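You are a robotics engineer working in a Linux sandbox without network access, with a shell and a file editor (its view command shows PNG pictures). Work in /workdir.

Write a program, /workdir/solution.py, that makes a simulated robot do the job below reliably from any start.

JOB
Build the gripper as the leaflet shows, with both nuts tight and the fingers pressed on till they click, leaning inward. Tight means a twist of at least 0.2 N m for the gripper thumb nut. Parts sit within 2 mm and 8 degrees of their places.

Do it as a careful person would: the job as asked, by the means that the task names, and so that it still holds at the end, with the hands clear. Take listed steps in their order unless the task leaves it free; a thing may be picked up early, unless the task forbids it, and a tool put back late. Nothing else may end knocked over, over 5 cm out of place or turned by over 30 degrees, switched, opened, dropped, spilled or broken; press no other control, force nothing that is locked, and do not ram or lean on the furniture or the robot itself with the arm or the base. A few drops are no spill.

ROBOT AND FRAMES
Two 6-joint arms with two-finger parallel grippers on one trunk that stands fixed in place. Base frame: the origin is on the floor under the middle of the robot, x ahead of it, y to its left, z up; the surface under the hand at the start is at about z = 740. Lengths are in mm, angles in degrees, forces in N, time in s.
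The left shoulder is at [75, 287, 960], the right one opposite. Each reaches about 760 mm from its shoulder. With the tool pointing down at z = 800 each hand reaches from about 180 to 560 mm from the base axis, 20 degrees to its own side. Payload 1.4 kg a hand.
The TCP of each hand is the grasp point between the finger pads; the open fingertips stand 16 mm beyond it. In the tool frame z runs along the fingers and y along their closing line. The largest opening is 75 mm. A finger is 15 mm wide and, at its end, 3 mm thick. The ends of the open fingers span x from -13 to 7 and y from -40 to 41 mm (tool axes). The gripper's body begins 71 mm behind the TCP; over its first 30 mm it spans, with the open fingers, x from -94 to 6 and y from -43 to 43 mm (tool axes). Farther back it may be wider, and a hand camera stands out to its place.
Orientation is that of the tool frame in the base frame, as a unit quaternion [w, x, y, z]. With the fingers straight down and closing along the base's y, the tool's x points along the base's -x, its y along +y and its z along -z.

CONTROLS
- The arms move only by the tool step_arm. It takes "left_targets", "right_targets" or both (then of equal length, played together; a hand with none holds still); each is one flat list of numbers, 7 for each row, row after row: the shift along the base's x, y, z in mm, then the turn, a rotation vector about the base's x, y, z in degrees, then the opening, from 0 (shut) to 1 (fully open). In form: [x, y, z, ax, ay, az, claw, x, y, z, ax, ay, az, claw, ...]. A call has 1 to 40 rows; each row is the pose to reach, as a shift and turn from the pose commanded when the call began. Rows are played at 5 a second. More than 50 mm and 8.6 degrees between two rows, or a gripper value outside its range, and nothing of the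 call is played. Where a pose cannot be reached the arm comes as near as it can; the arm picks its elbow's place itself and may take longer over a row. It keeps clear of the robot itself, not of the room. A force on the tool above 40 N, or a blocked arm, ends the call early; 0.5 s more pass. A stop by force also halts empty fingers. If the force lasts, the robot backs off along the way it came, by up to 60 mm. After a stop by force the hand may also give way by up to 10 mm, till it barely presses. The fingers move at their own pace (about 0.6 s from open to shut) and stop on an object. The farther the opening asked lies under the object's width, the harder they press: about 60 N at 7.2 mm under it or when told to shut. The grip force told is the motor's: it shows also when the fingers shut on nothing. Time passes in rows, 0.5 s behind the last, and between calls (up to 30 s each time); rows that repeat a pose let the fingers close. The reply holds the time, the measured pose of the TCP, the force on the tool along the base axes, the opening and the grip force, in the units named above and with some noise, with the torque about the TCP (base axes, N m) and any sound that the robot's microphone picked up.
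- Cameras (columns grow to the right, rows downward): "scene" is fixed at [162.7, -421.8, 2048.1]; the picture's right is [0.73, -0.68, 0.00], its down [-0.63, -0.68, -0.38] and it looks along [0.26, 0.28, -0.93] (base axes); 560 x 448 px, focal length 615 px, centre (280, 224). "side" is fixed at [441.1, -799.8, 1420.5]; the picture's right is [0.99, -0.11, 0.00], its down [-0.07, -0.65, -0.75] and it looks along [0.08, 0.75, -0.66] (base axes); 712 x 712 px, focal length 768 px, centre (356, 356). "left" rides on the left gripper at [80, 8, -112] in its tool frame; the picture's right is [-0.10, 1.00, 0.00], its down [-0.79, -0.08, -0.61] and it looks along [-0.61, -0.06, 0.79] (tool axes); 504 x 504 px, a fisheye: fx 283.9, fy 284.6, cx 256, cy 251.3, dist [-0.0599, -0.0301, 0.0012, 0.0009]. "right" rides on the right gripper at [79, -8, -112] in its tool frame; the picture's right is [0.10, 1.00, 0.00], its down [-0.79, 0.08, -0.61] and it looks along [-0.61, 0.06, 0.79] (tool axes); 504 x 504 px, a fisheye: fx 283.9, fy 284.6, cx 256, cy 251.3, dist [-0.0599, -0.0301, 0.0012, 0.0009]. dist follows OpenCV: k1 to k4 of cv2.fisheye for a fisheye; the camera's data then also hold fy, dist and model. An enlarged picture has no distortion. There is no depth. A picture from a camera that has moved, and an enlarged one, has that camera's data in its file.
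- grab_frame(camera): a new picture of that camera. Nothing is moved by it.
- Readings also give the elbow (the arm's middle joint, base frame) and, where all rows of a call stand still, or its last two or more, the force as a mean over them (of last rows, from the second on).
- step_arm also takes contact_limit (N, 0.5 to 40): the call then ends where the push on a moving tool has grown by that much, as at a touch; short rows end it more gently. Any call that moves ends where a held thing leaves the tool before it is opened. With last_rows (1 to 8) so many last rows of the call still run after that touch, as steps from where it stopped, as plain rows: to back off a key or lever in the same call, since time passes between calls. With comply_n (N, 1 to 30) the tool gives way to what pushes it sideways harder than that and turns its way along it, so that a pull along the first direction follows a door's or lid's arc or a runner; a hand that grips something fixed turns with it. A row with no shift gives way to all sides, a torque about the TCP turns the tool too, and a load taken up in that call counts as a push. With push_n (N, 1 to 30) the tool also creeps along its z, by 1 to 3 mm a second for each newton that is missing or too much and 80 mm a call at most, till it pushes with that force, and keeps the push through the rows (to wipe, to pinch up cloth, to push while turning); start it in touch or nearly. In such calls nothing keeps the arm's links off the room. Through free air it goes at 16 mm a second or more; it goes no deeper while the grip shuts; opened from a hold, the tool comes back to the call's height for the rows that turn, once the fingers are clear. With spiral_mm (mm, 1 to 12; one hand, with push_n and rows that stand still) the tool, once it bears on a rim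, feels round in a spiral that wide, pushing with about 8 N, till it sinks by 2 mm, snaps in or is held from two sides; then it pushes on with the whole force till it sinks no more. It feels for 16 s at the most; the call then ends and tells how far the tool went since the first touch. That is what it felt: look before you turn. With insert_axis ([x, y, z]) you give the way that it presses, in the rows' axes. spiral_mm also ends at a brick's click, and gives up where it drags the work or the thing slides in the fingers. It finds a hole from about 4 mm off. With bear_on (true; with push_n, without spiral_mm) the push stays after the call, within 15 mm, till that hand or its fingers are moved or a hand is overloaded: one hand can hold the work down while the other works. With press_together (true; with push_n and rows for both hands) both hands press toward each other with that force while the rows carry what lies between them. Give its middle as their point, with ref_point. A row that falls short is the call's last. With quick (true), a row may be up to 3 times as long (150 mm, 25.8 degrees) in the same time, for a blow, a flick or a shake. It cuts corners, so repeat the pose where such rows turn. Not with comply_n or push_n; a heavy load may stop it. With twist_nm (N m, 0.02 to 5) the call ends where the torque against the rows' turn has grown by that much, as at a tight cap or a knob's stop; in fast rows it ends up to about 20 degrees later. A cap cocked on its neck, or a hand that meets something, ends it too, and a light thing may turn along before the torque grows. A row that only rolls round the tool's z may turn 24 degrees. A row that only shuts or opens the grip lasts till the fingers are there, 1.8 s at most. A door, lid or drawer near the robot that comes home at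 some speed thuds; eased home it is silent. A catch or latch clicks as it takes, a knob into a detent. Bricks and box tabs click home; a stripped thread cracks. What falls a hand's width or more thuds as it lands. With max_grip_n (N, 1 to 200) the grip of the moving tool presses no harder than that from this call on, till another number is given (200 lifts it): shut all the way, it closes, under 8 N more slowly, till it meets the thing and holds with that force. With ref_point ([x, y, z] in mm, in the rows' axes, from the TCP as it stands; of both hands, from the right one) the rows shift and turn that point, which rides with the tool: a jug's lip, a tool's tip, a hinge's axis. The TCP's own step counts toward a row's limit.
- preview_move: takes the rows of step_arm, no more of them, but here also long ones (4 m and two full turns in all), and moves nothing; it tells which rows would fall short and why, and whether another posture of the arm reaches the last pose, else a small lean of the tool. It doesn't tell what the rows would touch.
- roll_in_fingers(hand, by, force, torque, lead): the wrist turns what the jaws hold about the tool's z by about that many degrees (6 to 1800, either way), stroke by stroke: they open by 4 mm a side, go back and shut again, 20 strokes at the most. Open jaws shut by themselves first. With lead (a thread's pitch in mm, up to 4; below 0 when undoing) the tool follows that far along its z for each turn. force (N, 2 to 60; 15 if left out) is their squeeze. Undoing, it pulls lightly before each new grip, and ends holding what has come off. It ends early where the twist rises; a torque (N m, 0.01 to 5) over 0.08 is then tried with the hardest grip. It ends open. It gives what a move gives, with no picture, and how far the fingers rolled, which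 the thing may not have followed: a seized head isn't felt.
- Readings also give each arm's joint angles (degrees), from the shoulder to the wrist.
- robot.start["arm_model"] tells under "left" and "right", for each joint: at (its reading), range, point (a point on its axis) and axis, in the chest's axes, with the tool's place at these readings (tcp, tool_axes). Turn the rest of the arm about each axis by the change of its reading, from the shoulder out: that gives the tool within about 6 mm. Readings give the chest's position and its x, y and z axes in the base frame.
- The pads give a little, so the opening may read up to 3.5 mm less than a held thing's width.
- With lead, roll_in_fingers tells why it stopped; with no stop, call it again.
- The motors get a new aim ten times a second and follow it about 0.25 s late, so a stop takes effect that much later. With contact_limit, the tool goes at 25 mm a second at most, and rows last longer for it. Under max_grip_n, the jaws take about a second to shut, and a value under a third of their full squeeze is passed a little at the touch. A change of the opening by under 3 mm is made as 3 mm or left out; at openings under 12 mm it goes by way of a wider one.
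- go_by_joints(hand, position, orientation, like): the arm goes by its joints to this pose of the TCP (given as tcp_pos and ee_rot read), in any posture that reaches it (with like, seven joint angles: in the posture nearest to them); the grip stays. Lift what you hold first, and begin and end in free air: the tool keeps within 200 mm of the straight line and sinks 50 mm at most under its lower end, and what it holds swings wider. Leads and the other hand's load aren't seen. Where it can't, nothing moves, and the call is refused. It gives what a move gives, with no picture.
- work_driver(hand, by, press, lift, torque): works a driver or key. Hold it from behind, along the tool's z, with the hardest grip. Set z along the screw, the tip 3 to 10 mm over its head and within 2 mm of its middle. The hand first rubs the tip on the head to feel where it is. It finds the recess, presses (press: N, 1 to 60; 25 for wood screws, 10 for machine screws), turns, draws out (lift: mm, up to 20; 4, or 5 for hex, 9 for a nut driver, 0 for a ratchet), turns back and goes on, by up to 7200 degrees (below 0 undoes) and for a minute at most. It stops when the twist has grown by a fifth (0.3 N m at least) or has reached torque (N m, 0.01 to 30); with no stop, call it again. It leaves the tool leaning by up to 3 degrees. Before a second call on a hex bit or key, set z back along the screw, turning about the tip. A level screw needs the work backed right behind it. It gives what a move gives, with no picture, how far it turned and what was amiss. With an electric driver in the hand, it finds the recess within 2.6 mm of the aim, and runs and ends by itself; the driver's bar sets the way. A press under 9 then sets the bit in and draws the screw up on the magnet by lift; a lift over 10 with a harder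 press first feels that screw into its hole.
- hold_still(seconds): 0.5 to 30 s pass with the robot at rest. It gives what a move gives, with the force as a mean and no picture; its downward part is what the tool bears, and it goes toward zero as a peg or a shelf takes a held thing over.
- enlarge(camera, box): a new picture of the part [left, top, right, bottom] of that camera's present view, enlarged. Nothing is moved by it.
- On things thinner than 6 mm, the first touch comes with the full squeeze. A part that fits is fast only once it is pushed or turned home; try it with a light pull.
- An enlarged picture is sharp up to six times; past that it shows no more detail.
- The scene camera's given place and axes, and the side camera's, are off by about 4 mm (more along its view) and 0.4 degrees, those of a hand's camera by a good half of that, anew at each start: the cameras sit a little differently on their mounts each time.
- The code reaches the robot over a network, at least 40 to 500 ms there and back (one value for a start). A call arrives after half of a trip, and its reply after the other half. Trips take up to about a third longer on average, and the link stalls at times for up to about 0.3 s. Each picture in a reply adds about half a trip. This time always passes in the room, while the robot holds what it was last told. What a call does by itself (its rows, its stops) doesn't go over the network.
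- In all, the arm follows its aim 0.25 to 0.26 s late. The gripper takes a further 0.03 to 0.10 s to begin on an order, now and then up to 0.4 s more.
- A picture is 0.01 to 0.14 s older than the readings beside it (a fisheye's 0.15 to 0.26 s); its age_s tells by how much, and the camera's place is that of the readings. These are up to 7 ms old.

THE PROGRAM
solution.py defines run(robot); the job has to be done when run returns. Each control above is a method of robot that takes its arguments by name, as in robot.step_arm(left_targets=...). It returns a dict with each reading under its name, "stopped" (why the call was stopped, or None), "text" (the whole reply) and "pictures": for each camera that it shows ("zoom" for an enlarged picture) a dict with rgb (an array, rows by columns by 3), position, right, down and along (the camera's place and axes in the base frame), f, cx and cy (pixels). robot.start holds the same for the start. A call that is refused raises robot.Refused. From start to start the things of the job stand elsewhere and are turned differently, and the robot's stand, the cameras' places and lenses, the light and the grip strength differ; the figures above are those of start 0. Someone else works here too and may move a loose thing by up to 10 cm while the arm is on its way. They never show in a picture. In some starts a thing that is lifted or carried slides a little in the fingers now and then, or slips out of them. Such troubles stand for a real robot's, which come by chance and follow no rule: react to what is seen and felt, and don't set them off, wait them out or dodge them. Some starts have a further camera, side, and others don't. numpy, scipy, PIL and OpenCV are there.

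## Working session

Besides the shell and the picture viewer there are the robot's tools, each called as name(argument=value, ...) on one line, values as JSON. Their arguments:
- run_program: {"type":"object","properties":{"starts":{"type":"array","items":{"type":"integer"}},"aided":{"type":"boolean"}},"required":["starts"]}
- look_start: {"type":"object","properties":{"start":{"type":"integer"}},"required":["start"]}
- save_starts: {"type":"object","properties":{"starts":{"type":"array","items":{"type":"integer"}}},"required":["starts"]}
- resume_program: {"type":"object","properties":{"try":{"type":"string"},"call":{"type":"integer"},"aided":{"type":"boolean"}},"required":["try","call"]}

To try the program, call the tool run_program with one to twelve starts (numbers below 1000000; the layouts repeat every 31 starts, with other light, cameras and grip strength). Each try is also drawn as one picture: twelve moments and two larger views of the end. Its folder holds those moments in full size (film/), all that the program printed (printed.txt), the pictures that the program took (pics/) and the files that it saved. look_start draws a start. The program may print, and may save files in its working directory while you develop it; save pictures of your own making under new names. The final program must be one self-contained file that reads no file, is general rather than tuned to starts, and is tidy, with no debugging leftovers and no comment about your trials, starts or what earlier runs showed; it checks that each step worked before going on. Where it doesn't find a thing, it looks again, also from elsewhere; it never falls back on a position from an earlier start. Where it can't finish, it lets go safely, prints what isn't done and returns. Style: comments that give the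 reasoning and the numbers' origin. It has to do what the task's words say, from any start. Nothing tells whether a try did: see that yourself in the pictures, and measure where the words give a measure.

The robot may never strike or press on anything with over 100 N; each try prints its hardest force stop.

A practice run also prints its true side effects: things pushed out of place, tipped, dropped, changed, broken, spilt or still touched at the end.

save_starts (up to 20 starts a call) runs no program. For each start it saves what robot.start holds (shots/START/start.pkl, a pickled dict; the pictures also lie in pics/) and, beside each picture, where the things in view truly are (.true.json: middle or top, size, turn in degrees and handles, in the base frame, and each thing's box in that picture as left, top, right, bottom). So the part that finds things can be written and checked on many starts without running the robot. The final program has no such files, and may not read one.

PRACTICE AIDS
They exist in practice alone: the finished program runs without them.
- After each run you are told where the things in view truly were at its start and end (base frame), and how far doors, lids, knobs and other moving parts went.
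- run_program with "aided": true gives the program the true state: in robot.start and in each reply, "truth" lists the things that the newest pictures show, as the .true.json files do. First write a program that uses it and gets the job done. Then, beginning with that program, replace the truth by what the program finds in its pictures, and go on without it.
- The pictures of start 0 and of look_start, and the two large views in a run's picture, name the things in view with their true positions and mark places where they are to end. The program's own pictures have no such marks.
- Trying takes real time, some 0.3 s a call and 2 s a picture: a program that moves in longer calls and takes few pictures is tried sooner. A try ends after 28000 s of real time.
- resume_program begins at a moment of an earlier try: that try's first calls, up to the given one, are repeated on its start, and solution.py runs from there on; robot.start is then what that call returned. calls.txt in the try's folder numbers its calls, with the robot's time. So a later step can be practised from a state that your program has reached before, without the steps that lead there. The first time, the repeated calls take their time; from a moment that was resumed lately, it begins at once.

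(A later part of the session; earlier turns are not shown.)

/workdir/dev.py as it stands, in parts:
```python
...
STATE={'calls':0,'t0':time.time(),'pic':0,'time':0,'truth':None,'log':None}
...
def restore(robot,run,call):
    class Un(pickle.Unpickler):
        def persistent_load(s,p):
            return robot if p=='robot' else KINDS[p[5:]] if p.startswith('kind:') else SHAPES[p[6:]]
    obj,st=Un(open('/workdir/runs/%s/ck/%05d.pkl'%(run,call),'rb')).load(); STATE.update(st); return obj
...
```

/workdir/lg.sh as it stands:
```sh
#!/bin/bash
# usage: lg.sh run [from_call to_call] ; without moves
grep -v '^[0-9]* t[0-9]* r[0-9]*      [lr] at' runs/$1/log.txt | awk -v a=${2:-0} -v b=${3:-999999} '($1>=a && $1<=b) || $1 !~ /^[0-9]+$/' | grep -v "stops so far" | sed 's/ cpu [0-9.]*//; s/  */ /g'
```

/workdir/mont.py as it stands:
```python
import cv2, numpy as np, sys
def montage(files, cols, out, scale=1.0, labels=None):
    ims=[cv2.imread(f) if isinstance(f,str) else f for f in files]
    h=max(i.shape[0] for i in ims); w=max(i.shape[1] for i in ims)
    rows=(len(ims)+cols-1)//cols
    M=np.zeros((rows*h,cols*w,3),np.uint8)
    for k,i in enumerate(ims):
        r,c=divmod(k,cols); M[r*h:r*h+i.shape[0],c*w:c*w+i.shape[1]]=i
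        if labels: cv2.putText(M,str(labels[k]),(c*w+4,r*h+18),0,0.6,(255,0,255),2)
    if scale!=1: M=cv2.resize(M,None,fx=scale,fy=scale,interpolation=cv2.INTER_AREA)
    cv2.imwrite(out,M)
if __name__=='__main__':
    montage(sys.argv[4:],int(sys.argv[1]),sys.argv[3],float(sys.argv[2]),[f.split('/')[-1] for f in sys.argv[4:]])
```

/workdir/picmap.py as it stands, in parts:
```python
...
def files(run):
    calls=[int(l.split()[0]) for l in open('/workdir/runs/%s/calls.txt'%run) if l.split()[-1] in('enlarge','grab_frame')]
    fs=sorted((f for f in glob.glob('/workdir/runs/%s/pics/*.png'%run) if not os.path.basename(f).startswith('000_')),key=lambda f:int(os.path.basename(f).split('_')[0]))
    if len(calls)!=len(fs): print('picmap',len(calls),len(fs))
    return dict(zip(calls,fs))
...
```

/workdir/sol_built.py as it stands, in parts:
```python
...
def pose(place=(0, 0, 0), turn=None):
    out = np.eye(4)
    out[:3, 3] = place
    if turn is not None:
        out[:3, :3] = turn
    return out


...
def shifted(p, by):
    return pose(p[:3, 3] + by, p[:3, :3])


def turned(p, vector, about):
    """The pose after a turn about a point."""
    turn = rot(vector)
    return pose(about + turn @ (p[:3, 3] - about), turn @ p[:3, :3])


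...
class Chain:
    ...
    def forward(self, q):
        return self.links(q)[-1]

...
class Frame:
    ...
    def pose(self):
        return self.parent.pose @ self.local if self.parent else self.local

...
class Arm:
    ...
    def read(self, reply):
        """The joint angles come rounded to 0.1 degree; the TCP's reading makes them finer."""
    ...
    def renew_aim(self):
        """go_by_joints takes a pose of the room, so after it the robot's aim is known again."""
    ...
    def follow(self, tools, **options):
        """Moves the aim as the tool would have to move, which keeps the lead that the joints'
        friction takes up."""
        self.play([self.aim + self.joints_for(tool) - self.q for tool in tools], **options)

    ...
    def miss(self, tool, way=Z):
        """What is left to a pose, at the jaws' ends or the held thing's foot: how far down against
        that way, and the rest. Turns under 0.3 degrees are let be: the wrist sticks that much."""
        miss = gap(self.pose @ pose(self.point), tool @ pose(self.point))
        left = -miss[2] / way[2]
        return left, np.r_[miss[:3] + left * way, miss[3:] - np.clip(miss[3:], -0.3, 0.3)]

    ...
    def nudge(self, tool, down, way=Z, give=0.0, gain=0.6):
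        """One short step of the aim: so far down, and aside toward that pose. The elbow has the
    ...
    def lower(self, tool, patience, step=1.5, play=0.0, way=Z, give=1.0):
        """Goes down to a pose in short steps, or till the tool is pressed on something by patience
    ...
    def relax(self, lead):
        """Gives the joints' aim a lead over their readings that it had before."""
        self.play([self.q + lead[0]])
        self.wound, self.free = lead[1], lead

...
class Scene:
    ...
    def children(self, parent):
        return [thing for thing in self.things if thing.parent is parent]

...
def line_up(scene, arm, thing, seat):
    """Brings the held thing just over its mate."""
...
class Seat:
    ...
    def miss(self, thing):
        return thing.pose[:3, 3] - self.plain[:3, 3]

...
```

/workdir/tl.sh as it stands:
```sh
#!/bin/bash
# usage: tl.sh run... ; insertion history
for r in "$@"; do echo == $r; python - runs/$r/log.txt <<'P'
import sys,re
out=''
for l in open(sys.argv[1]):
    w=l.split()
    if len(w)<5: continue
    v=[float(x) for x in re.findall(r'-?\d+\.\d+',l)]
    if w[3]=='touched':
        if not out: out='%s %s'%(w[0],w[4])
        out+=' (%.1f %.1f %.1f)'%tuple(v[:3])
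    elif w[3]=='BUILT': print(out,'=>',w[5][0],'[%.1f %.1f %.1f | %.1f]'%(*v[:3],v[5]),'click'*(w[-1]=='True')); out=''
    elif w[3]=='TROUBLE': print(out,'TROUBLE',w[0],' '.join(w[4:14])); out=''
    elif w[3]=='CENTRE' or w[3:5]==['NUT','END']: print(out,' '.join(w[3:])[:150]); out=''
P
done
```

```bash
cd /workdir && ./tl.sh 031_start1004 031_start1005 031_start1007 031_start1008 | cut -c1-700
```

```text
== 031_start1004
177 servo (0.4 -1.0 -0.6) => T [0.0 0.2 -0.0 | -0.0] 
246 spacer (1.2 0.3 -0.3) => T [-0.1 0.3 -0.0 | 0.1] 
317 spacer (1.6 -0.1 0.2) => T [0.1 0.1 0.0 | -0.1] 
420 frame (1.3 2.0 23.5) (1.8 2.8 23.9) (0.9 3.3 26.0) (-1.4 -0.9 28.1) (0.8 3.6 22.8) (-0.5 2.8 23.9) TROUBLE 582 the left arm was stopped: stopped in row 1 (left
704 frame (0.1 0.5 0.9) => T [0.0 -0.1 0.1 | -0.1] 
769 pinion (0.5 -0.7 -0.0) => T [0.2 -0.4 0.1 | 0.3] 
831 slider (0.5 -0.6 0.1) => T [0.4 -0.2 0.1 | -0.2] 
894 slider (0.4 -0.2 -1.0) => T [-0.1 0.3 -0.1 | -0.1] 
998 cover (-0.1 0.1 3.0) => T [-0.1 0.5 0.2 | -0.3] 
1056 nut (-0.5 -0.1 -1.3) TROUBLE 1150 the nut isn't seen on its stud
 TROUBLE 1191 it slipped out of the fingers
 TROUBLE 1257 it slipped out of the fingers
 TROUBLE 1300 the nut isn't where it was
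 TROUBLE 1384 the jaws didn't get down beside the nut
 TROUBLE 1468 the jaws didn't get down beside the nut
== 031_start1005
172 servo (0.3 -0.3 1.0) => T [-0.1 0.4 -0.1 | 0.3] 
246 spacer (0.1 0.3 1.9) => T [0.0 -0.5 0.1 | 0.1] 
315 spacer (-1.1 0.7 0.8) => T [-0.0 0.0 -0.0 | -0.0] 
420 frame (0.5 -0.3 22.8) (0.6 -0.1 23.3) (1.1 1.5 23.8) (-0.2 -0.4 1.2) => T [0.1 -0.3 0.1 | -0.0] 
536 pinion (0.3 0.0 0.0) => T [0.0 -0.1 0.0 | -0.1] 
601 slider (0.4 -0.2 -0.7) => T [-0.0 0.1 -0.0 | -0.2] 
658 slider (0.6 0.8 10.5) (0.6 -0.5 10.6) (0.5 -0.2 10.8) (0.5 0.3 1.1) => T [0.2 -0.2 0.1 | -0.7] 
813 cover (-0.1 -0.1 -0.4) => T [-0.1 -0.2 -0.0 | -0.1] 
868 nut (-0.1 -0.4 -0.4) NUT END [-0.13 -0.25 -6.88] 2199.18 body [325.92 8.21] -93.43
1023 nut (1.2 -0.0 2.3) NUT END [-0.18 -0.33 -7.67] 2207.55 body [323.96 9.55] -98.49
1379 finger (0.9 0.2 0.0) => T [0.3 -0.3 -0.1 | 0.2] click
1514 finger (-0.2 1.2 -0.4) => T [-0.2 -0.6 -0.1 | 0.2] click
1586 tip (-0.2 0.3 0.6) => T [0.1 -0.2 -0.1 | 0.0] 
1657 tip (1.0 -0.4 20.3) (1.3 -0.4 20.2) (-0.1 -0.1 18.8) (0.9 1.5 20.5) (-0.3 0.6 19.4) (-0.8 0.2 19.7) (0.5 2.1 20.5) (-0.5 -0.7 18.9) (-0.2 0.4 19.9) (0.3 1.8 20.8) (-0.0 -0.1 20.1) (0.9 0.1 20.8) (-0.5 -0.9 19.5) (-0.6 1.3 21.1) (1.9 -1.2 20.6) (-0.1 -1.3 19.3) (-0.4 0.1 11.7) => T [0.2 2.0 -0.0 | 0.0] 
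 CENTRE 2.63 [array([ 19.79, 0.78, 112.04]), array([-21.47, 0.23, 111.92])]
 CENTRE 0.12 [array([ 17.44, 0.8 , 112.05]), array([-18.79, 0.14, 111.92])]
== 031_start1007
161 servo (-0.6 2.1 23.9) (-0.0 -0.4 0.1) => T [-0.0 0.5 -0.1 | -0.1] 
256 spacer (0.3 0.2 1.4) => T [-0.4 -0.1 0.1 | 0.1] 
330 spacer (-1.1 -0.9 -0.0) => T [-0.4 -0.1 0.1 | 0.0] 
434 frame (1.4 2.4 23.2) (1.0 2.6 24.2) (0.2 3.2 25.2) TROUBLE 516 something is in the left hand's way
611 frame (-0.8 1.2 35.2) (0.6 3.0 35.7) (0.9 3.2 34.3) (-0.8 -0.9 34.7) (0.5 3.9 34.9) (0.4 -1.6 34.1) (1.3 3.9 34.9) (-3.3 -1.3 33.9) (-0.5 1.1 34.5) (-0.0 -1.0 22.0) (0.1 -0.7 22.2) (0.2 -0.7 22.2) (0.2 -0.9 22.1) (0.9 -0.1 22.5) (0.1 -1.1 22.6) (0.4 0.3 22.7) (-0.2 -1.6 13.4) (0.2 -0.5 2.3) => T [-0.2 -0.2 0.1 | -0.1] 
1013 pinion (0.1 -0.2 -1.1) => T [-0.6 0.1 -0.1 | 0.3] 
1079 slider (0.8 -1.4 -0.7) => T [0.5 -0.4 0.1 | -1.1] 
1148 slider (0.3 -0.1 0.1) => T [-0.1 0.2 -0.0 | -0.3] 
1252 cover (-0.4 -0.2 0.1) => T [-0.1 -0.4 -0.1 | -0.3] 
1314 nut (-0.7 0.1 -1.2) NUT END [0.00 0.15 -7.44] 2218.68 body [313.33 -3.24] 91.79
1481 nut (-0.3 0.2 -0.2) NUT END [-0.02 0.04 -6.36] 2218.08 body [314.42 -4.03] 89.32
1697 finger (-0.5 -2.1 -0.1) => T [-0.1 -2.4 -0.0 | -0.2] click
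 => T [-0.2 -2.2 -0.3 | -0.2] click
1827 finger (0.2 -1.3 0.6) => T [0.1 -0.2 -0.0 | 0.1] click
1893 tip (0.5 0.9 15.6) => T [0.2 0.3 0.1 | -0.1] 
2019 tip (0.3 -0.1 17.3) (-0.6 0.3 18.1) (-1.4 0.4 19.7) (-0.3 0.7 18.4) (0.2 0.8 -2.2) => T [0.6 0.5 0.1 | 0.3] 
 CENTRE -3.33 [array([ 14.35, 0.14, 111.94]), array([-14.99, -0.41, 111.95])]
 CENTRE -0.37 [array([ 17.43, 0.06, 112.07]), array([-17.84, -0.41, 111.92])]
== 031_start1008
 TROUBLE 135 it slipped out of the fingers
234 servo (0.0 0.6 1.8) => T [-0.0 0.2 -0.0 | 0.2] 
310 spacer (1.1 -0.3 -0.7) => T [-0.3 0.1 -0.1 | 0.0] 
 TROUBLE 320 the spacer isn't where it was
412 spacer (1.8 0.2 -0.9) => T [-0.5 0.4 -0.1 | -0.0] 
517 frame (0.3 -0.1 23.4) (0.4 2.3 24.1) (0.6 3.0 22.9) (-0.2 3.5 23.9) (0.5 3.6 23.5) (-0.6 3.8 23.4) (-1.9 1.5 24.3) (-0.9 3.6 23.6) (-0.1 -0.6 14.7) (0.6 1.1 1.6) => T [0.0 0.1 0.0 | -0.2] 
815 pinion (0.7 -3.0 9.3) (-0.7 0.4 -0.1) => T [-0.0 0.4 -4.7 | 0.2] 
904 slider (1.1 -1.8 8.6) (0.5 0.1 8.6) (0.7 0.4 8.5) (0.1 -0.5 -0.5) => T [-0.1 -0.4 0.0 | -0.1] 
1014 slider (0.1 1.6 8.8) (0.6 -0.5 -0.8) => T [0.3 -0.1 -0.0 | 0.3] 
1157 cover (0.2 0.4 2.5) => T [-0.6 -0.5 -0.1 | 0.0] 
 TROUBLE 1177 the nut isn't where it was
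1245 nut (0.2 1.7 4.9) (1.0 3.6 6.2) (2.2 1.9 5.9) (0.9 2.6 5.5) (0.4 1.5 4.8) (0.9 3.5 5.8) (1.9 2.1 6.0) (1.8 4.4 6.2) (-0.4 0.5 -0.1) NUT END [0.04 0.11 -6.13] 2235.03 body [295.00 -12.29] 86.44
 TROUBLE 1528 the body isn't where it was
1633 nut (-0.8 -0.6 -0.2) NUT END [-0.52 -0.12 -8.33] 2217.48 body [280.19 -6.76] 53.70
1842 finger (0.9 0.1 0.5) => T [0.2 -0.2 -0.0 | -0.1] click
1968 finger (-0.3 0.3 -0.7) => T [-0.5 -0.0 -0.0 | 0.1] click
2056 tip (0.8 0.7 -1.8) => T [-0.3 0.3 -0.2 | -0.1] 
 TROUBLE 2078 the tip isn't where it was
2145 tip (0.6 0.7 -2.2) => T [0.3 0.1 0.1 | -0.0] 
 CENTRE -1.81 [array([ 15.6 , 0.75, 111.71]), array([-16.77, 0.76, 112.01])]
 CENTRE -0.25 [array([ 17.39, 0.76, 111.73]), array([-18.1 , 0.7 , 111.97])]
```

```bash
cd /workdir && ./lg.sh 031_start1008 480 560 | cut -c1-200; cat ov.sh
```

```text
487 t443 r463 m114 frame +0 held q 0.71 n 356 d [-0.03 0.15 0.06 0.13 0.22 -0.01] sd [0.11 0.13 0.20] sw -0.1%
487 t443 r463 CHECKPOINT 487 held frame
489 t452 r477 m115 body +3 q 0.75 n 184 d [-0.91 -0.21 0.09 -0.04 0.09 0.05] sd [0.22 0.18 0.28] sw -0.4%
490 t452 r478 m116 frame +0 held q 0.71 n 356 d [0.01 -0.00 0.05 0.12 -0.03 0.01] sd [0.08 0.10 0.15] sw -0.2%
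493 t454 r483 m117 frame +0 held q 0.72 n 356 d [0.01 -0.02 0.02 0.00 0.05 -0.00] sd [0.07 0.08 0.12] sw -0.2%
493 t454 r483 m118 body +3 q 0.64 n 19 d [-0.27 0.38 -0.12 0.00 -0.01 0.03] sd [0.21 0.16 0.33] sw -0.4%
498 t458 r489 m119 frame +0 held q 0.72 n 356 d [0.01 -0.01 0.01 0.00 0.03 0.00] sd [0.06 0.07 0.10] sw -0.2%
498 t458 r489 m120 body +3 q 0.60 n 32 d [0.44 0.49 -0.05 0.09 0.08 0.22] sd [0.19 0.13 0.31] sw -0.4%
517 t472 r513 m121 frame +0 held q 0.71 n 346 d [0.01 -0.13 -0.03 -0.17 -0.05 0.04] sd [0.07 0.14 0.20] sw -0.2%
517 t472 r513 m122 body +3 q 0.71 n 41 d [-0.04 -0.45 0.14 -0.13 0.00 0.18] sd [0.18 0.13 0.20] sw -0.4%
517 t472 r513 touched frame [0.32 -0.11 23.35 0.00 0.26 -0.32]
536 t486 r538 m123 frame +0 held q 0.72 n 346 d [-0.01 -0.02 -0.01 0.02 0.10 0.03] sd [0.08 0.14 0.20] sw -0.2%
536 t486 r538 m124 body +3 q 0.44 n 27 d [-0.49 -1.58 -0.45 0.01 0.09 0.48] sd [0.16 0.17 0.21] sw -0.3%
536 t486 r538 touched frame [0.44 2.27 24.12 0.14 0.45 -0.73]
552 t497 r558 m125 frame +0 held q 0.73 n 346 d [-0.00 0.03 0.00 0.30 0.02 0.02] sd [0.08 0.14 0.20] sw -0.2%
552 t497 r558 m126 body +3 q 0.63 n 22 d [-0.54 -2.87 0.43 -0.18 -0.17 0.32] sd [0.17 0.15 0.26] sw -0.3%
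552 t497 r558 touched frame [0.60 3.00 22.86 0.65 -0.14 -0.79]
#!/bin/bash
# usage: ov.sh run cols scale n1 n2 ...
r=$1; c=$2; s=$3; shift 3; f=""; for n in "$@"; do f="$f runs/$r/ov/$(printf %04d $n).jpg"; done
python - $c $s $f <<'P'
import sys,cv2; sys.path.insert(0,'/workdir')
from mont import montage
ims=[cv2.resize(cv2.imread(f),(600,600),interpolation=cv2.INTER_AREA) for f in sys.argv[3:]]
montage(ims,int(sys.argv[1]),'/workdir/pics/m.png',float(sys.argv[2]))
P
```

```bash
cd /workdir && ./ov.sh 031_start1008 3 0.8 115 118 120 122 124 126 && echo ok
```

```text
ok
```

View /workdir/pics/m.png

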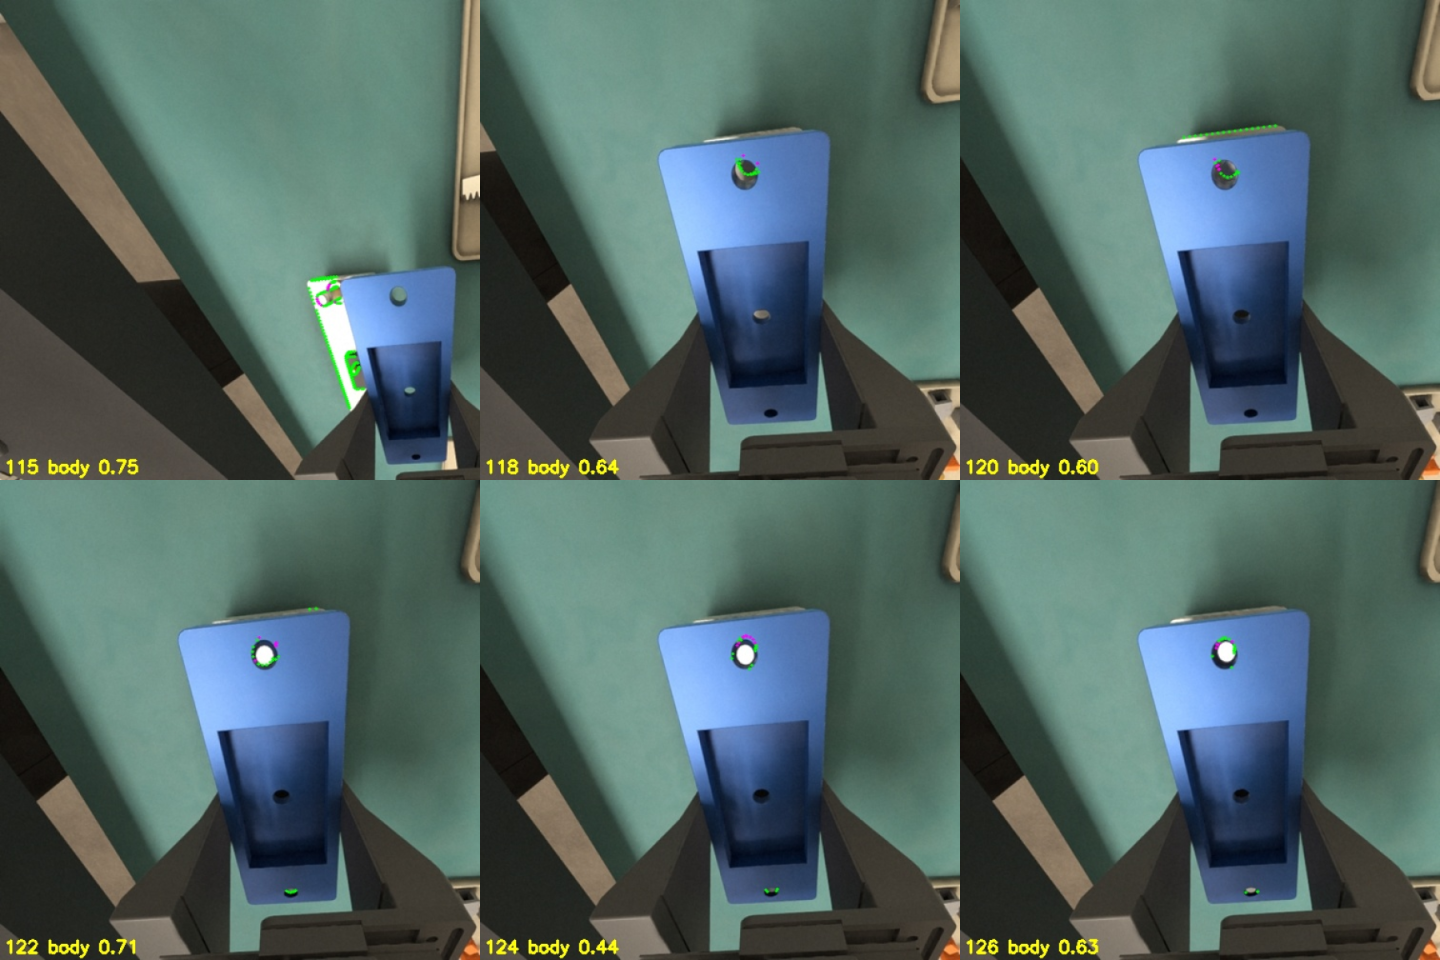

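```bash
cd /workdir && cat src/b_shape.py | sed -n 1,193p; ls runs/031_start1008/pics | head -5; ls runs/031_start1008/pics | wc -l; cat picmap.py
```

```text
from a_geom import *
# ---------------------------------------------------------------------------------------------
# Shapes: convex prisms, less convex holes. A shape knows its edges, to be fitted to pictures,
# and its volume, to tell what it hides and what it would touch.
# ---------------------------------------------------------------------------------------------
class Solid:
    """The convex hull of some corners."""

    def __init__(self, corners):
        self.corners = np.array(corners, float)
        planes = np.unique(np.round(ConvexHull(self.corners).equations, 5), axis=0)
        self.normals, self.offsets = planes[:, :3], -planes[:, 3]

    def depth(self, points):
        """How far points lie inside; negative outside."""
        return np.min(self.offsets - points @ self.normals.T, -1)

    def crossing(self, start, ways, grow):
        """Where the rays start + t * ways enter and leave the solid, grown by so many mm."""
        rate = ways @ self.normals.T
        rate = np.where(np.abs(rate) < 1e-9, 1e-9, rate)
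        t = (self.offsets + grow - self.normals @ start) / rate
        return np.where(rate < 0, t, -np.inf).max(1), np.where(rate > 0, t, np.inf).min(1)

    def edges(self, pitch):
        """Rows of [point, tangent, normal, other normal, radius, side]. side is +-1 for the two
        outlines of a cylinder, whose point lies on the axis, and 0 for a true edge."""
        on_face = np.abs(self.corners @ self.normals.T - self.offsets) < 0.01
        rows = []
        for i, j in zip(*np.triu_indices(len(self.corners), 1)):
            faces = self.normals[on_face[i] & on_face[j]]
            if len(faces) == 2:
                rows += edge_rows(self.corners[i], self.corners[j], *faces, pitch)
        return np.array(rows)


def edge_rows(a, b, n1, n2, pitch, radius=0.0, side=0):
    count = max(1, int(round(norm(b - a) / pitch + 0.01)))
    return [np.r_[a + s * (b - a), unit(b - a), n1, n2, radius, side]
            for s in (np.arange(count) + 0.5) / count]


class Prism(Solid):
    """A convex outline (counter-clockwise) drawn out from z0 to z1.

    corner and fillet are the radii of its upright and of its level edges; frame places it."""

    def __init__(self, outline, z0, z1, corner=0.0, fillet=0.0, frame=np.eye(4), is_round=False):
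        super().__init__(apply(frame, [[*p, z] for z in (z0, z1) for p in outline]))
        self.outline, self.z0, self.z1 = np.array(outline, float), z0, z1
        self.corner, self.fillet, self.frame, self.is_round = corner, fillet, frame, is_round

    def edges(self, pitch):
        ring = np.c_[self.outline, np.zeros(len(self.outline))]
        sides = np.cross(unit(np.roll(ring, -1, 0) - ring), Z)
        low, high = Z * (self.z0 + self.fillet), Z * (self.z1 - self.fillet)
        rows = []
        for i, (a, b, n) in enumerate(zip(ring, np.roll(ring, -1, 0), sides)):
            trim = unit(b - a) * self.corner
            for z, up in ((self.z0, -Z), (self.z1, Z)):
                rows += edge_rows(a + trim + Z * z, b - trim + Z * z, n, up, pitch, self.fillet)
            if not self.is_round:
                rows += edge_rows(a + low, a + high, sides[i - 1], n, pitch, self.corner)
        if self.is_round:
            middle = ring.mean(0)
            radius = sides[0] @ (ring[0] - middle)
            for side in (-1, 1):
                rows += edge_rows(middle + low, middle + high, X, X, pitch, radius, side)
        rows = np.array(rows)
        rows[:, :3] = apply(self.frame, rows[:, :3])
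        rows[:, 3:12] = (rows[:, 3:12].reshape(-1, 3) @ self.frame[:3, :3].T).reshape(-1, 9)
        return rows


def box(x0, x1, y0, y1, z0, z1, corner=0.0, fillet=0.0, frame=np.eye(4)):
    return Prism([[x0, y0], [x1, y0], [x1, y1], [x0, y1]], z0, z1, corner, fillet, frame)


def cylinder(x, y, diameter, z0, z1, fillet=0.0):
    count = int(np.clip(2 * diameter, 16, 40))
    angles = np.arange(count) * 2 * np.pi / count
    radius = diameter / 2 / np.cos(np.pi / count)
    outline = np.c_[x + radius * np.cos(angles), y + radius * np.sin(angles)]
    return Prism(outline, z0, z1, 0.0, fillet, is_round=True)


class Shape:
    """seams are prisms whose level edges show as lines on a flat face, where that has at least
    seam_scale pixels to the mm. stress tells how many times each point of an edge is to count in a fit."""

    def __init__(self, solids, holes=(), seams=(), seam_scale=0.0, pitch=2.0, stress=lambda points: 1):
        self.solids, self.holes = list(solids), list(holes)
        self.corners = np.vstack([s.corners for s in self.solids])
        self.middle = (self.corners.min(0) + self.corners.max(0)) / 2
        self.half = np.ptp(self.corners, axis=0) / 2
        self.radius = np.linalg.norm(self.corners - self.middle, axis=1).max()
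        rows = np.vstack([p.edges(pitch) for p in self.solids + self.holes])
        of_hole = np.arange(len(rows)) >= sum(len(p.edges(pitch)) for p in self.solids)
        # Round a true edge, matter fills clearly more or clearly less than half of a small circle.
        angles = np.radians(np.arange(2.5, 360, 5))
        across = np.cross(rows[:, 3:6], rows[:, 6:9])
        probes = rows[:, None, :3] + 0.2 * (np.cos(angles)[:, None] * rows[:, None, 6:9]
                                            + np.sin(angles)[:, None] * across[:, None])
        filled = self.contains(probes).mean(1)
        is_outline = rows[:, 13] != 0
        keep = np.where(is_outline, ~of_hole, (np.abs(filled - 0.5) > 0.04) & (filled % 1 > 0))
        sharp = ~is_outline & (of_hole | (filled > 0.5))
        rows[sharp, 12] = 0
        rows = np.c_[rows, sharp, 0 * sharp][keep]
        for seam in seams:
            lines = seam.edges(pitch)
            lines = lines[np.abs(lines[:, 9:12] @ seam.frame[:3, 2]) > 0.9]
            rows = np.vstack([rows, np.c_[lines, np.tile([1, seam_scale], (len(lines), 1))]])
        rows = np.repeat(rows, stress(rows[:, :3]), 0)
        self.points, self.tangents, self.n1, self.n2 = np.split(rows[:, :12], 4, 1)
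        self.radii, self.side, self.sharp, self.least_scale = rows[:, 12], rows[:, 13], rows[:, 14] > 0, rows[:, 15]
        self.skin = self.points[self.side == 0]
        # A hole's walls are those of its faces that have matter behind them.
        self.walls = []
        for hole in self.holes:
            middle = hole.corners.mean(0)
            behind = middle + hole.normals * (hole.offsets - hole.normals @ middle + 0.2)[:, None]
            is_wall = self.contains(behind)
            self.walls.append((hole.normals[is_wall], hole.offsets[is_wall]))

    def contains(self, points):
        inside = np.any([s.depth(points) > 0 for s in self.solids], 0)
        for hole in self.holes:
            inside &= hole.depth(points) < 0
        return inside

    def distance(self, points):
        """How far points lie outside, at least; negative inside."""
        outside = np.min([-s.depth(points) for s in self.solids], 0)
        for normals, offsets in self.walls:
            outside = np.maximum(outside, np.min(offsets - points @ normals.T, -1))
        return outside

    def hides(self, eye, points, grow=-0.3):
        """Which of the points can't be seen from the eye; both are in the shape's frame."""
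        ways = points - eye
        hidden = np.zeros(len(points), bool)
        to_middle = self.middle - eye
        near = np.linalg.norm(np.cross(unit(ways), to_middle), axis=1) < self.radius + grow + 1
        if not near.any():
            return hidden
        ways = ways[near]
        voids = [hole.crossing(eye, ways, max(grow, 0) + 0.3) for hole in self.holes]
        for solid in self.solids:
            enter, leave = solid.crossing(eye, ways, grow)
            enter, leave = np.maximum(enter, 0), np.minimum(leave, 1)
            blocked = enter < leave
            for void_enter, void_leave in voids:
                blocked &= (enter < void_enter) | (leave > void_leave)
            hidden[near] |= blocked
        return hidden

    def edge_points(self, eye, focal):
        """Where each edge shows to an eye, where it would if not rounded, and if it can be seen."""
        view = unit(eye - self.points)
        facing1, facing2 = np.sum(view * self.n1, 1), np.sum(view * self.n2, 1)
        grazing = unit(np.cross(self.tangents, view))
        outward = unit(self.n1 + self.n2)
        is_round = self.side != 0
        sign = np.where(is_round, self.side, np.sign(np.sum(grazing * outward, 1)))
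        is_outline = is_round | ((facing1 > 0) != (facing2 > 0))
        # A rounded edge is a cylinder: its outline lies where the view grazes it.
        to_axis = outward / np.sum(outward * self.n1, 1, keepdims=True) * ~is_round[:, None]
        way = np.where(is_outline[:, None], grazing * sign[:, None], outward)
        points = self.points + self.radii[:, None] * (way - to_axis)
        # Within the outline, a well rounded edge shows only as a gleam, whose place shifts.
        faces = is_round | self.sharp | ((np.maximum(facing1, facing2) > 0.02)
                                         & (is_outline | (self.radii < 1.1)))
        faces &= self.least_scale <= np.maximum(facing1, 0) * focal / norm(eye - self.middle)
        return points, np.where(is_round[:, None], points, self.points), faces


def clearance(these, those, enough=10.0):
    """The least gap between two lists of (shape, pose), or enough if it is wider."""
    least = enough
    for a, at_a in these:
        for b, at_b in those:
            b_in_a = inv(at_a) @ at_b
            if norm(apply(b_in_a, b.middle) - a.middle) > a.radius + b.radius + least:
                continue
            for one, other, place in ((a, b, b_in_a), (b, a, inv(b_in_a))):
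                points = apply(place, other.skin)
                points = points[np.all(np.abs(points - one.middle) < one.half + least, 1)]
                if len(points):
                    least = min(least, one.distance(points).min())
    return least


000_left.json
000_left.png
000_right.json
000_right.png
000_scene.json
734
import glob,os,json,cv2,numpy as np
def files(run):
    calls=[int(l.split()[0]) for l in open('/workdir/runs/%s/calls.txt'%run) if l.split()[-1] in('enlarge','grab_frame')]
    fs=sorted((f for f in glob.glob('/workdir/runs/%s/pics/*.png'%run) if not os.path.basename(f).startswith('000_')),key=lambda f:int(os.path.basename(f).split('_')[0]))
    if len(calls)!=len(fs): print('picmap',len(calls),len(fs))
    return dict(zip(calls,fs))
def data(f):
    d=json.load(open(f[:-4]+'.json')); d['rgb']=cv2.cvtColor(cv2.imread(f),cv2.COLOR_BGR2RGB); return d
```

```bash
cd /workdir && cat src/c_view.py
```

```text
from b_shape import *
# ---------------------------------------------------------------------------------------------
# Pictures, and the fit of shapes to the edges in them
# ---------------------------------------------------------------------------------------------
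class Picture:
    """A picture with its lens. Points are given to it in the camera's frame (right, down, along)."""

    def __init__(self, data):
        self.rgb = np.asarray(data["rgb"])
        self.size = np.array(self.rgb.shape[1::-1])
        axes = np.c_[data["right"], data["down"], data["along"]]
        self.told = pose(data["position"], Rotation.from_matrix(axes).as_matrix())
        self.focal = np.array([data["f"], data.get("fy", data["f"])], float)
        # The given centre counts from the picture's corner, pixel numbers from a pixel's middle.
        self.centre = np.array([data["cx"], data["cy"]], float) - 0.5
        self.dist = data.get("dist")
        self.is_fisheye = data.get("model") == "fisheye"
        self._tones, self._maps = None, {}

    def project(self, points):
        flat = points[..., :2] / np.maximum(points[..., 2:], 1e-3)
        if self.is_fisheye:
            radius = np.maximum(np.linalg.norm(flat, axis=-1, keepdims=True), 1e-9)
            angle = np.arctan(radius)
            flat = flat / radius * angle * np.polyval([*self.dist[::-1], 1], angle ** 2)
        return flat * self.focal + self.centre

    def shows(self, pixels, margin=3):
        inside = np.all((pixels >= margin) & (pixels <= self.size - 1 - margin), -1)
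        if self.is_fisheye:      # its picture is round
            inside &= np.linalg.norm((pixels - self.centre) / self.focal, axis=-1) < 0.9
        return inside

    def rays(self, pixels):
        """For a picture without distortion."""
        flat = (np.asarray(pixels, float) - self.centre) / self.focal
        return np.concatenate([flat, np.ones_like(flat[..., :1])], -1)

    @property
    def tones(self):
        """Brightness and two colour differences. The offset of 25 keeps the grain of dark parts
        down where a slope is taken as a share of the brightness."""
        if self._tones is None:
            r, g, b = cv2.split(self.rgb.astype(np.float32))
            tones = cv2.merge([(r + g + b) / 3 + 25, 0.8 * (r - g), 0.8 * (b - g)])
            self._tones = cv2.GaussianBlur(tones, (0, 0), 0.7)
        return self._tones

    def edge_maps(self, shrink):
        """For eight directions, how sure an edge across it is (0 to 1), in the shrunk picture."""
        if shrink not in self._maps:
            small = cv2.resize(self.tones, None, fx=1 / shrink, fy=1 / shrink,
                               interpolation=cv2.INTER_AREA)
            gx, gy = (cv2.Sobel(small, cv2.CV_32F, *d, scale=1 / 8) for d in ((1, 0), (0, 1)))
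            xx, xy, yy = ((a * b).sum(2) / small[..., 0] ** 2
                          for a, b in ((gx, gx), (gx, gy), (gy, gy)))
            maps = []
            for angle in np.arange(8) * np.pi / 8:
                c, s = np.float32(np.cos(angle)), np.float32(np.sin(angle))
                across = np.sqrt(np.maximum(c * c * xx + 2 * c * s * xy + s * s * yy, 0))
                along = np.sqrt(np.maximum(s * s * xx - 2 * c * s * xy + c * c * yy, 0))
                step = np.maximum(across - 1.5 * along, 0)
                sure = step ** 2 / (step ** 2 + 0.02 ** 2)
                # Less what is usual round there: a patch full of edges matches nothing in special.
                maps.append(cv2.GaussianBlur(sure, (0, 0), 0.7) - 0.7 * cv2.blur(sure, (11, 11)))
            self._maps[shrink] = np.array(maps)
        return self._maps[shrink]

    def find_edges(self, pixels, normals, reach):
        """The peaks of the colour's slope along each normal, within reach pixels:
        their offsets and strengths (0 to 1), both of shape (points, candidates)."""
        steps = np.arange(-reach - 2, reach + 3, dtype=np.float32)
        tangents = normals[:, ::-1] * [1, -1]
        profile = 0
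        for aside in (-1.5, 0, 1.5):
            at = (pixels + aside * tangents)[:, None] + steps[:, None] * normals[:, None]
            profile = profile + cv2.remap(self.tones, at.astype(np.float32), None, cv2.INTER_LINEAR,
                                          borderMode=cv2.BORDER_REPLICATE) / 3
        slope = np.linalg.norm(profile[:, 2:] - profile[:, :-2], axis=2) / 2
        before, here, after = slope[:, :-2], slope[:, 1:-1], slope[:, 2:]
        is_peak = (here > before) & (here >= after)
        offsets = steps[2:-2] + 0.5 * (before - after) / np.minimum(before - 2 * here + after, -1e-6)
        here = here / profile[:, 2:-2, 0]
        strengths = here ** 2 / (here ** 2 + 0.015 ** 2) * (0.6 + 0.4 * here / (here + 0.08))
        return np.where(is_peak, offsets, 0), strengths * is_peak


class Edges:
    """The edges of some shapes that a picture should show.

    parts is a list of (shape, pose) in one frame, which lies at where in the camera's frame.
    screens, in the camera's frame, only hide; they are grown by margin, being less sure."""

    def __init__(self, picture, where, parts, screens=(), margin=1.0, most=500):
        eye = inv(where)[:3, 3]
        found = []
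        for number, (shape, place) in enumerate(parts):
            points, keen, faces = shape.edge_points(apply(inv(place), eye), picture.focal[0])
            found.append(np.c_[apply(place, points), shape.tangents @ place[:3, :3].T,
                               apply(place, keen), np.full(len(points), number),
                               np.arange(len(points))][faces])
        found = np.vstack(found)
        ahead = apply(where, found[:, :3])
        found = found[picture.shows(picture.project(ahead)) & (ahead[:, 2] > 20)
                      & (unit(ahead)[:, 2] > 0.35)]
        found = found[np.linspace(0, len(found) - 1, min(len(found), 2 * most)).astype(int)]
        self.in_frame = len(found)
        for group, frame, grow in ((parts, np.eye(4), -0.3), (screens, where, margin)):
            for shape, place in group:
                back = inv(place) @ frame
                found = found[~shape.hides(apply(back, eye), apply(back, found[:, 6:9]), grow)]
        # An edge seen nearly end on gives no direction.
        found = found[np.abs(np.sum(unit(found[:, :3] - eye) * found[:, 3:6], 1)) < 0.97]
        self.picture, self.points, self.tangents = picture, found[:, :3], found[:, 3:6]
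        self.part, self.index = found[:, 9], found[:, 10]

    def __len__(self):
        return len(self.points)

    def project(self, where):
        """Their pixels and their normals in the picture."""
        pixels = self.picture.project(apply(where, self.points))
        along = self.picture.project(apply(where, self.points + 0.1 * self.tangents)) - pixels
        return pixels, unit(along[:, ::-1] * [1, -1])

    def rates(self, where, normals, about):
        """Pixels along the normals for each mm and degree that the shapes move in their frame."""
        pixels = self.picture.project(apply(where, self.points))
        per_mm = np.stack([np.sum((self.picture.project(apply(where, self.points + 0.01 * axis))
                                   - pixels) * normals, 1) / 0.01 for axis in (X, Y, Z)], 1)
        return np.c_[per_mm, np.radians(np.cross(self.points - about, per_mm))]

    def match(self, where, spread):
        """For each edge, the offset in pixels to the picture's edge that is likely the same,
        when they are some spread pixels apart, and how much to trust it (0 to 1)."""
        pixels, normals = self.project(where)
        offsets, strengths = self.picture.find_edges(pixels, normals, int(np.ceil(2.5 * spread)))
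        odds = strengths * np.exp(-0.5 * (offsets / spread) ** 2)
        total = odds.sum(1)
        offset = (odds * offsets).sum(1) / np.maximum(total, 1e-9)
        return offset, total / (total + 0.15), odds.max(1), normals

    def shift_scores(self, where, shrink, reach):
        """How well the edges match at each shift of up to reach pixels of the shrunk picture."""
        pixels, normals = self.project(where)
        maps = np.pad(self.picture.edge_maps(shrink), ((0, 0), (reach, reach), (reach, reach)))
        cells = np.round((pixels + 0.5) / shrink - 0.5).astype(int)
        cells = np.clip(cells, 0, np.array(maps.shape[:0:-1]) - 2 * reach - 1)
        channels = np.round(np.arctan2(normals[:, 1], normals[:, 0]) / (np.pi / 8)).astype(int) % 8
        windows = np.lib.stride_tricks.sliding_window_view(maps, (2 * reach + 1,) * 2, (1, 2))
        return windows[channels, cells[:, 1], cells[:, 0]].mean(0)


class Fit:
    """A pose found in pictures. quality (0 to 1) is the share of its edges that were found."""

    def __init__(self, where, offset, information, quality, count):
        self.where, self.offset, self.information = where, offset, information
        self.quality, self.count, self.is_accepted = quality, count, False

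    def __bool__(self):
        return self.is_accepted


def refine(pictures, where, parts, screens, doubt, about, offset=np.zeros(6), spreads=(4, 3, 2, 1.3)):
    """Pulls the parts onto the pictures' edges. The pictures are of one camera at one place.

    doubt is the 6 x 6 covariance of the parts' displacement from where, about that point."""
    prior = np.linalg.inv(doubt)
    information, quality = np.zeros((6, 6)), np.zeros(1)
    for number, spread in enumerate(spreads):
        if number in (0, len(spreads) - 1):
            now = where @ displaced(offset, about)
            seen = [e for e in (Edges(p, now, parts, screens) for p in pictures) if len(e) >= 6]
        for _ in range(2 if seen else 0):
            now = where @ displaced(offset, about)
            information, pull, quality = np.zeros((6, 6)), np.zeros(6), []
            for edges in seen:
                miss, trust, sure, normals = edges.match(now, spread)
                rates = edges.rates(now, normals, about)
                # Neighbours on an edge share their errors, so many points count as some 60.
                trust = trust * min(1.0, 60 / len(edges)) / (0.4 * spread) ** 2
                information += rates.T @ (rates * trust[:, None])
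                pull += rates.T @ (miss * trust)
                quality.append(sure)
            offset = offset + 1.2 * np.linalg.solve(information + prior, pull - prior @ offset)
            quality = np.concatenate(quality)
    return Fit(where @ displaced(offset, about), offset, information, float(quality.mean()),
               len(quality))


def locate(pictures, where, parts, screens, doubt, about, tries=3):
    """Like refine, but first searches all that the doubt allows, in the first picture."""
    picture = pictures[0]
    edges = Edges(picture, where, parts, screens, most=150)
    if len(edges) < 6:
        return Fit(where, np.zeros(6), np.zeros((6, 6)), 0.0, 0)
    # What each of six independent one-sigma displacements does in the picture: a shift of the
    # whole, which is searched at once, and a rest, whose largest two ways are tried step by step.
    root = np.linalg.cholesky(doubt)
    flow = np.stack([edges.rates(where, np.tile(axis, (len(edges), 1)), about) @ root
                     for axis in np.eye(2)], 1)
    shift = flow.mean(0)
    unshift = shift.T @ np.linalg.inv(shift @ shift.T + 0.25 * np.eye(2))
    rest = (flow @ (np.eye(6) - unshift @ shift)).reshape(-1, 6) / np.sqrt(len(edges))
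    _, sizes, ways = np.linalg.svd(rest, full_matrices=False)
    pixels, _ = edges.project(where)
    span = 3 * np.linalg.norm(shift, axis=1).max()
    shrink = int(np.clip(round(max(span / 30, np.ptp(pixels, axis=0).max() / 110)), 1, 5))
    reach = int(np.clip(span / shrink + 2, 3, 45))
    cells = np.stack(np.meshgrid(*[np.arange(-reach, reach + 1)] * 2), -1) * shrink
    counts = [int(min(limit, 2.6 * size / (1.3 * shrink))) for size, limit in zip(sizes, (6, 2))]
    peaks = []
    for a in np.arange(-counts[0], counts[0] + 1) * 2.6 / (counts[0] + 0.5):
        for b in np.arange(-counts[1], counts[1] + 1) * 2.6 / (counts[1] + 0.5):
            base = (np.eye(6) - unshift @ shift) @ (a * ways[0] + b * ways[1])
            sigmas = base + cells @ unshift.T
            scores = edges.shift_scores(where @ displaced(root @ base, about), shrink, reach)
            scores = (scores - 0.004 * np.sum(sigmas ** 2, -1)).astype(np.float32)
            is_peak = scores >= cv2.dilate(scores, np.ones((5, 5)))
            for k in np.argsort(-scores[is_peak])[:2]:
                peaks.append((scores[is_peak][k], sigmas[is_peak][k]))
    peaks.sort(key=lambda peak: -peak[0])
    starts = []
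    for score, sigmas in peaks:
        apart = [np.sqrt(np.mean((flow @ (sigmas - other)) ** 2)) for other in starts]
        if len(starts) < tries and score > 0.7 * peaks[0][0] and min(apart, default=99) > 2.5 * shrink:
            starts.append(sigmas)
    spreads = (2 * shrink + 2, 1.5 * shrink + 1.5, shrink + 1, 2, 1.3)
    fits = [refine(pictures, where, parts, screens, doubt, about, root @ sigmas, spreads)
            for sigmas in starts or [np.zeros(6)]]
    return max(fits, key=lambda fit: fit.quality - 0.003 * fit.offset @ np.linalg.solve(doubt, fit.offset))
```

```bash
cd /workdir && python - <<'P'
import picmap,cv2,numpy as np
from mont import montage
f=picmap.files('031_start1008')
ks=sorted(f)
sel=[k for k in ks if 400<=k<=420][:4]+[k for k in ks if 1225<=k<=1250][:5]
print(sel)
ims=[cv2.resize(cv2.imread(f[k]),(600,600),interpolation=cv2.INTER_CUBIC) for k in sel]
montage(ims,3,'pics/m.png',0.8)
P
```

```text
[412, 419, 420, 1225, 1230, 1245]
```

View /workdir/pics/m.png

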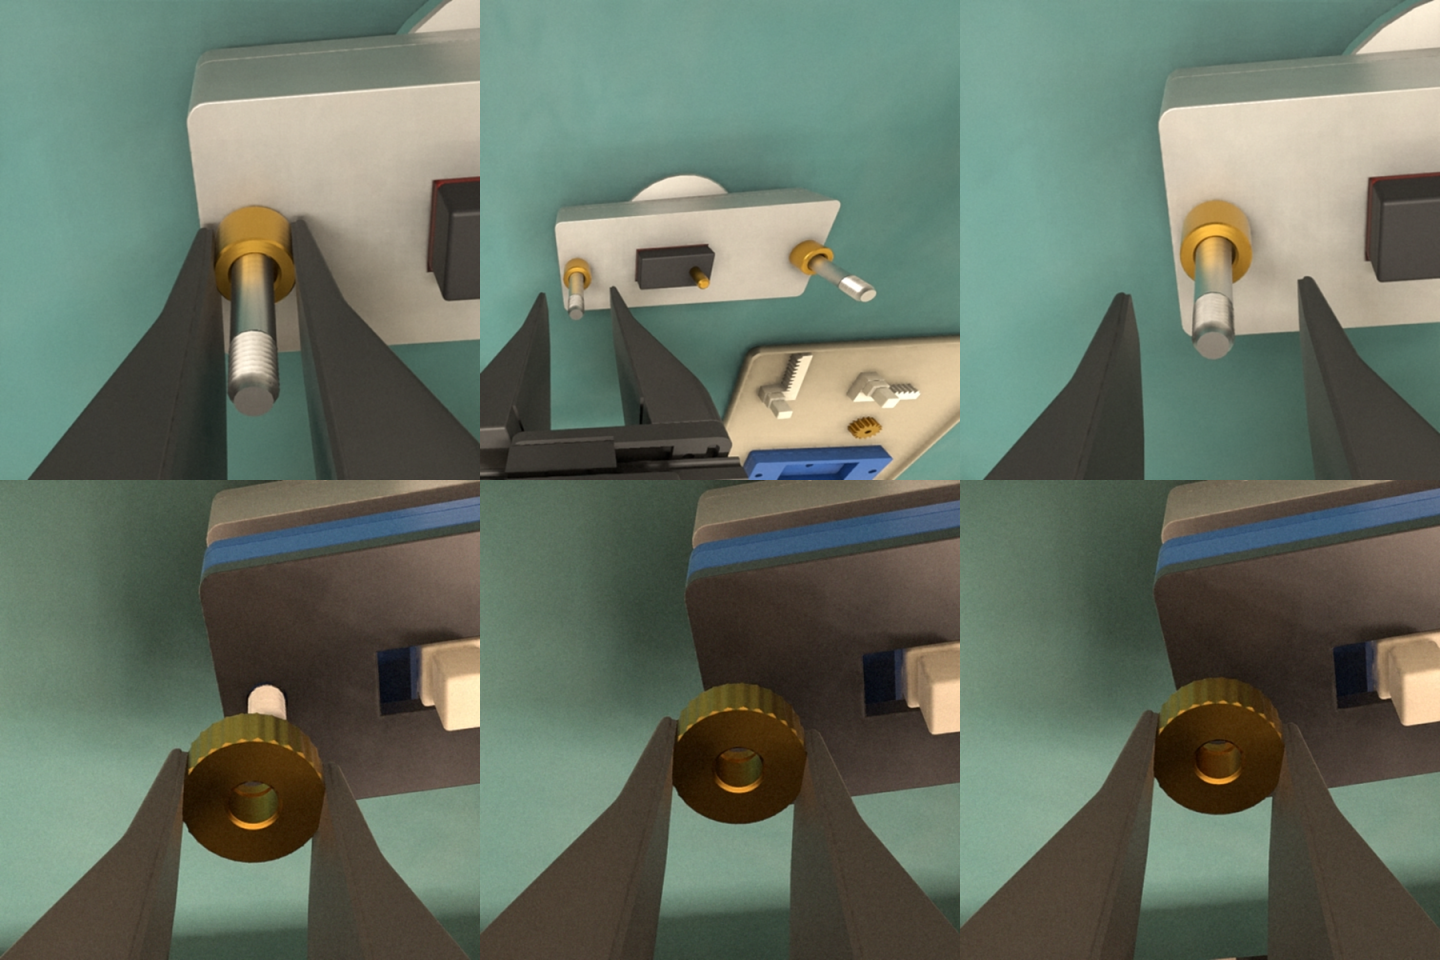

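```bash
cd /workdir && cat > solution.py <<'P'
import sys; sys.path.insert(0,'/workdir')
from dev import *
def rosette(arm, reach, twist, strokes=8, rows=5):
    start=arm.chain.forward(arm.aim); tool=arm.pose
    path=[]; last=np.zeros(3)
    for k in range(strokes):
        a=np.radians(37*(k//2)+20*(k%2)); end=np.array([np.cos(a),np.sin(a),0])*reach*(-1)**k*(k<strokes-1)
        for r in range(1,rows+1):
            t=k+r/rows
            path.append(shifted(turned(tool,Z*twist*np.sin(t*2*np.pi*3/strokes),tool[:3,3]),tool[:3,:3]@(last+(end-last)*r/rows)*[1,1,0]))
        last=end
    arm.follow(path)
@guarded
def run(robot):
    scene=restore(robot,'031_start1008',487); STATE['cap']=487+420
    seat=scene.seats['frame',1]; arm=seat.arm; thing=scene.children(arm)[0]
    line_up(scene,arm,thing,seat)
    rng=np.random.default_rng(1)
    free=arm.lead
    def tool(h,off=np.zeros(3)): return shifted(seat.pose@inv(thing.local),Z*h+off)
    if arm.lower(tool(27),6.5,give=1.5): print('caught high',seat.miss(thing)); return
    methods=['ros12','spiral','ros18','ros12','ros8','spiral','ros18','ros12','ros8','ros18']
    while methods:
        a=rng.uniform(0,6.3); off=0.9*np.array([np.cos(a),np.sin(a),0])
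        caught=arm.lower(tool(19,off),8,give=0)
        h=seat.miss(thing); c=STATE['calls']
        if caught:
            m=methods.pop(0)
            if m=='spiral':
                r=robot.step_arm(left_targets=[0,0,0,0,0,0,0]*3,push_n=6,spiral_mm=8,insert_axis=[0,0,-1]) if arm.hand=='left' else robot.step_arm(right_targets=[0,0,0,0,0,0,0]*3,push_n=6,spiral_mm=8,insert_axis=[0,0,-1])
                arm.read(r); arm.aim=arm.q+free[0]; arm.renew_aim(); arm.pressed=0
            else:
                rosette(arm,float(m[3:]),1.5)
            print(c,m,'from',h,'to',seat.miss(thing),'force',arm.force)
        else: print(c,'direct',h)
        arm.relax(free)
        for _ in range(8):
            left=seat.miss(thing)[2]
            if left<25: arm.nudge(tool(27),max(left-27,-6),give=0)
P
```

```text
(no output)
```

resume_program(try="031_start1008", call=487)

```text
start 1008: the program ran to its end; ended at 471 s after 28 calls; force stops 0; side effects: gr guide is still touched; picture: runs/032_start1008/film.png
truly, at the start (base frame, mm): gripper body middle [515.0, -40.0, 784.0], turned 59.0 degrees; servo motor middle [545.0, 130.0, 770.0], turned -90.0 degrees; guide frame middle [618.0, 195.0, 752.0], turned -90.0 degrees; brass pinion middle [546.0, 226.0, 749.0], turned -121.0 degrees; slotted cover middle [622.0, -295.0, 755.0], turned -90.0 degrees; brass spacer middle [545.0, 275.0, 750.0], turned -90.0 degrees; toothed slider middle [479.0, 216.0, 759.0], turned -90.0 degrees; rubber fingertip middle [528.0, -276.0, 757.0], turned 42.0 degrees; brass spacer middle [477.0, 275.0, 750.0], turned -90.0 degrees; toothed slider middle [459.0, 112.0, 759.0], turned 5.0 degrees; rubber fingertip middle [547.0, -320.0, 757.0], turned -89.0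 degrees; gripper thumb nut middle [545.0, -370.0, 751.0], turned -90.0 degrees; gripper finger middle [545.0, -227.0, 772.0], turned -90.0 degrees; gripper thumb nut middle [499.0, -392.0, 751.0], turned -19.0 degrees; gripper finger middle [508.0, -216.0, 754.0], turned 13.0 degrees; gripper drive tray middle [550.0, 195.0, 746.0], turned -90.0 degrees
truly, at the end (base frame, mm): gripper body middle [323.0, -4.0, 784.0], turned 90.0 degrees; servo motor middle [323.0, -13.0, 782.0], turned 90.0 degrees; guide frame middle [322.0, -2.0, 837.0], turned -90.0 degrees; brass pinion middle [546.0, 226.0, 749.0], turned -121.0 degrees; slotted cover middle [622.0, -295.0, 755.0], turned -90.0 degrees; brass spacer middle [323.0, -69.0, 786.0], turned -115.0 degrees; toothed slider middle [479.0, 216.0, 759.0], turned -90.0 degrees; rubber fingertip middle [528.0, -276.0, 757.0], turned 42.0 degrees; brass spacer middle [322.0, 63.0, 786.0], turned -136.0 degrees; toothed slider middle [459.0, 112.0, 759.0], turned 5.0 degrees; rubber fingertip middle [547.0, -320.0, 757.0], turned -89.0 degrees; gripper thumb nut middle [545.0, -370.0, 751.0], turned -90.0 degrees; gripper finger middle [545.0, -227.0, 772.0], turned -90.0 degrees; gripper thumb nut middle [499.0, -392.0, 751.0], turned -19.0 degrees; gripper finger middle [508.0, -216.0, 754.0], turned 13.0 degrees; gripper drive tray middle [550.0, 195.0, 746.0], turned -90.0 degrees
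caught high [-0.38  0.3  37.31]
calls 515 real 473 cpu 2
```

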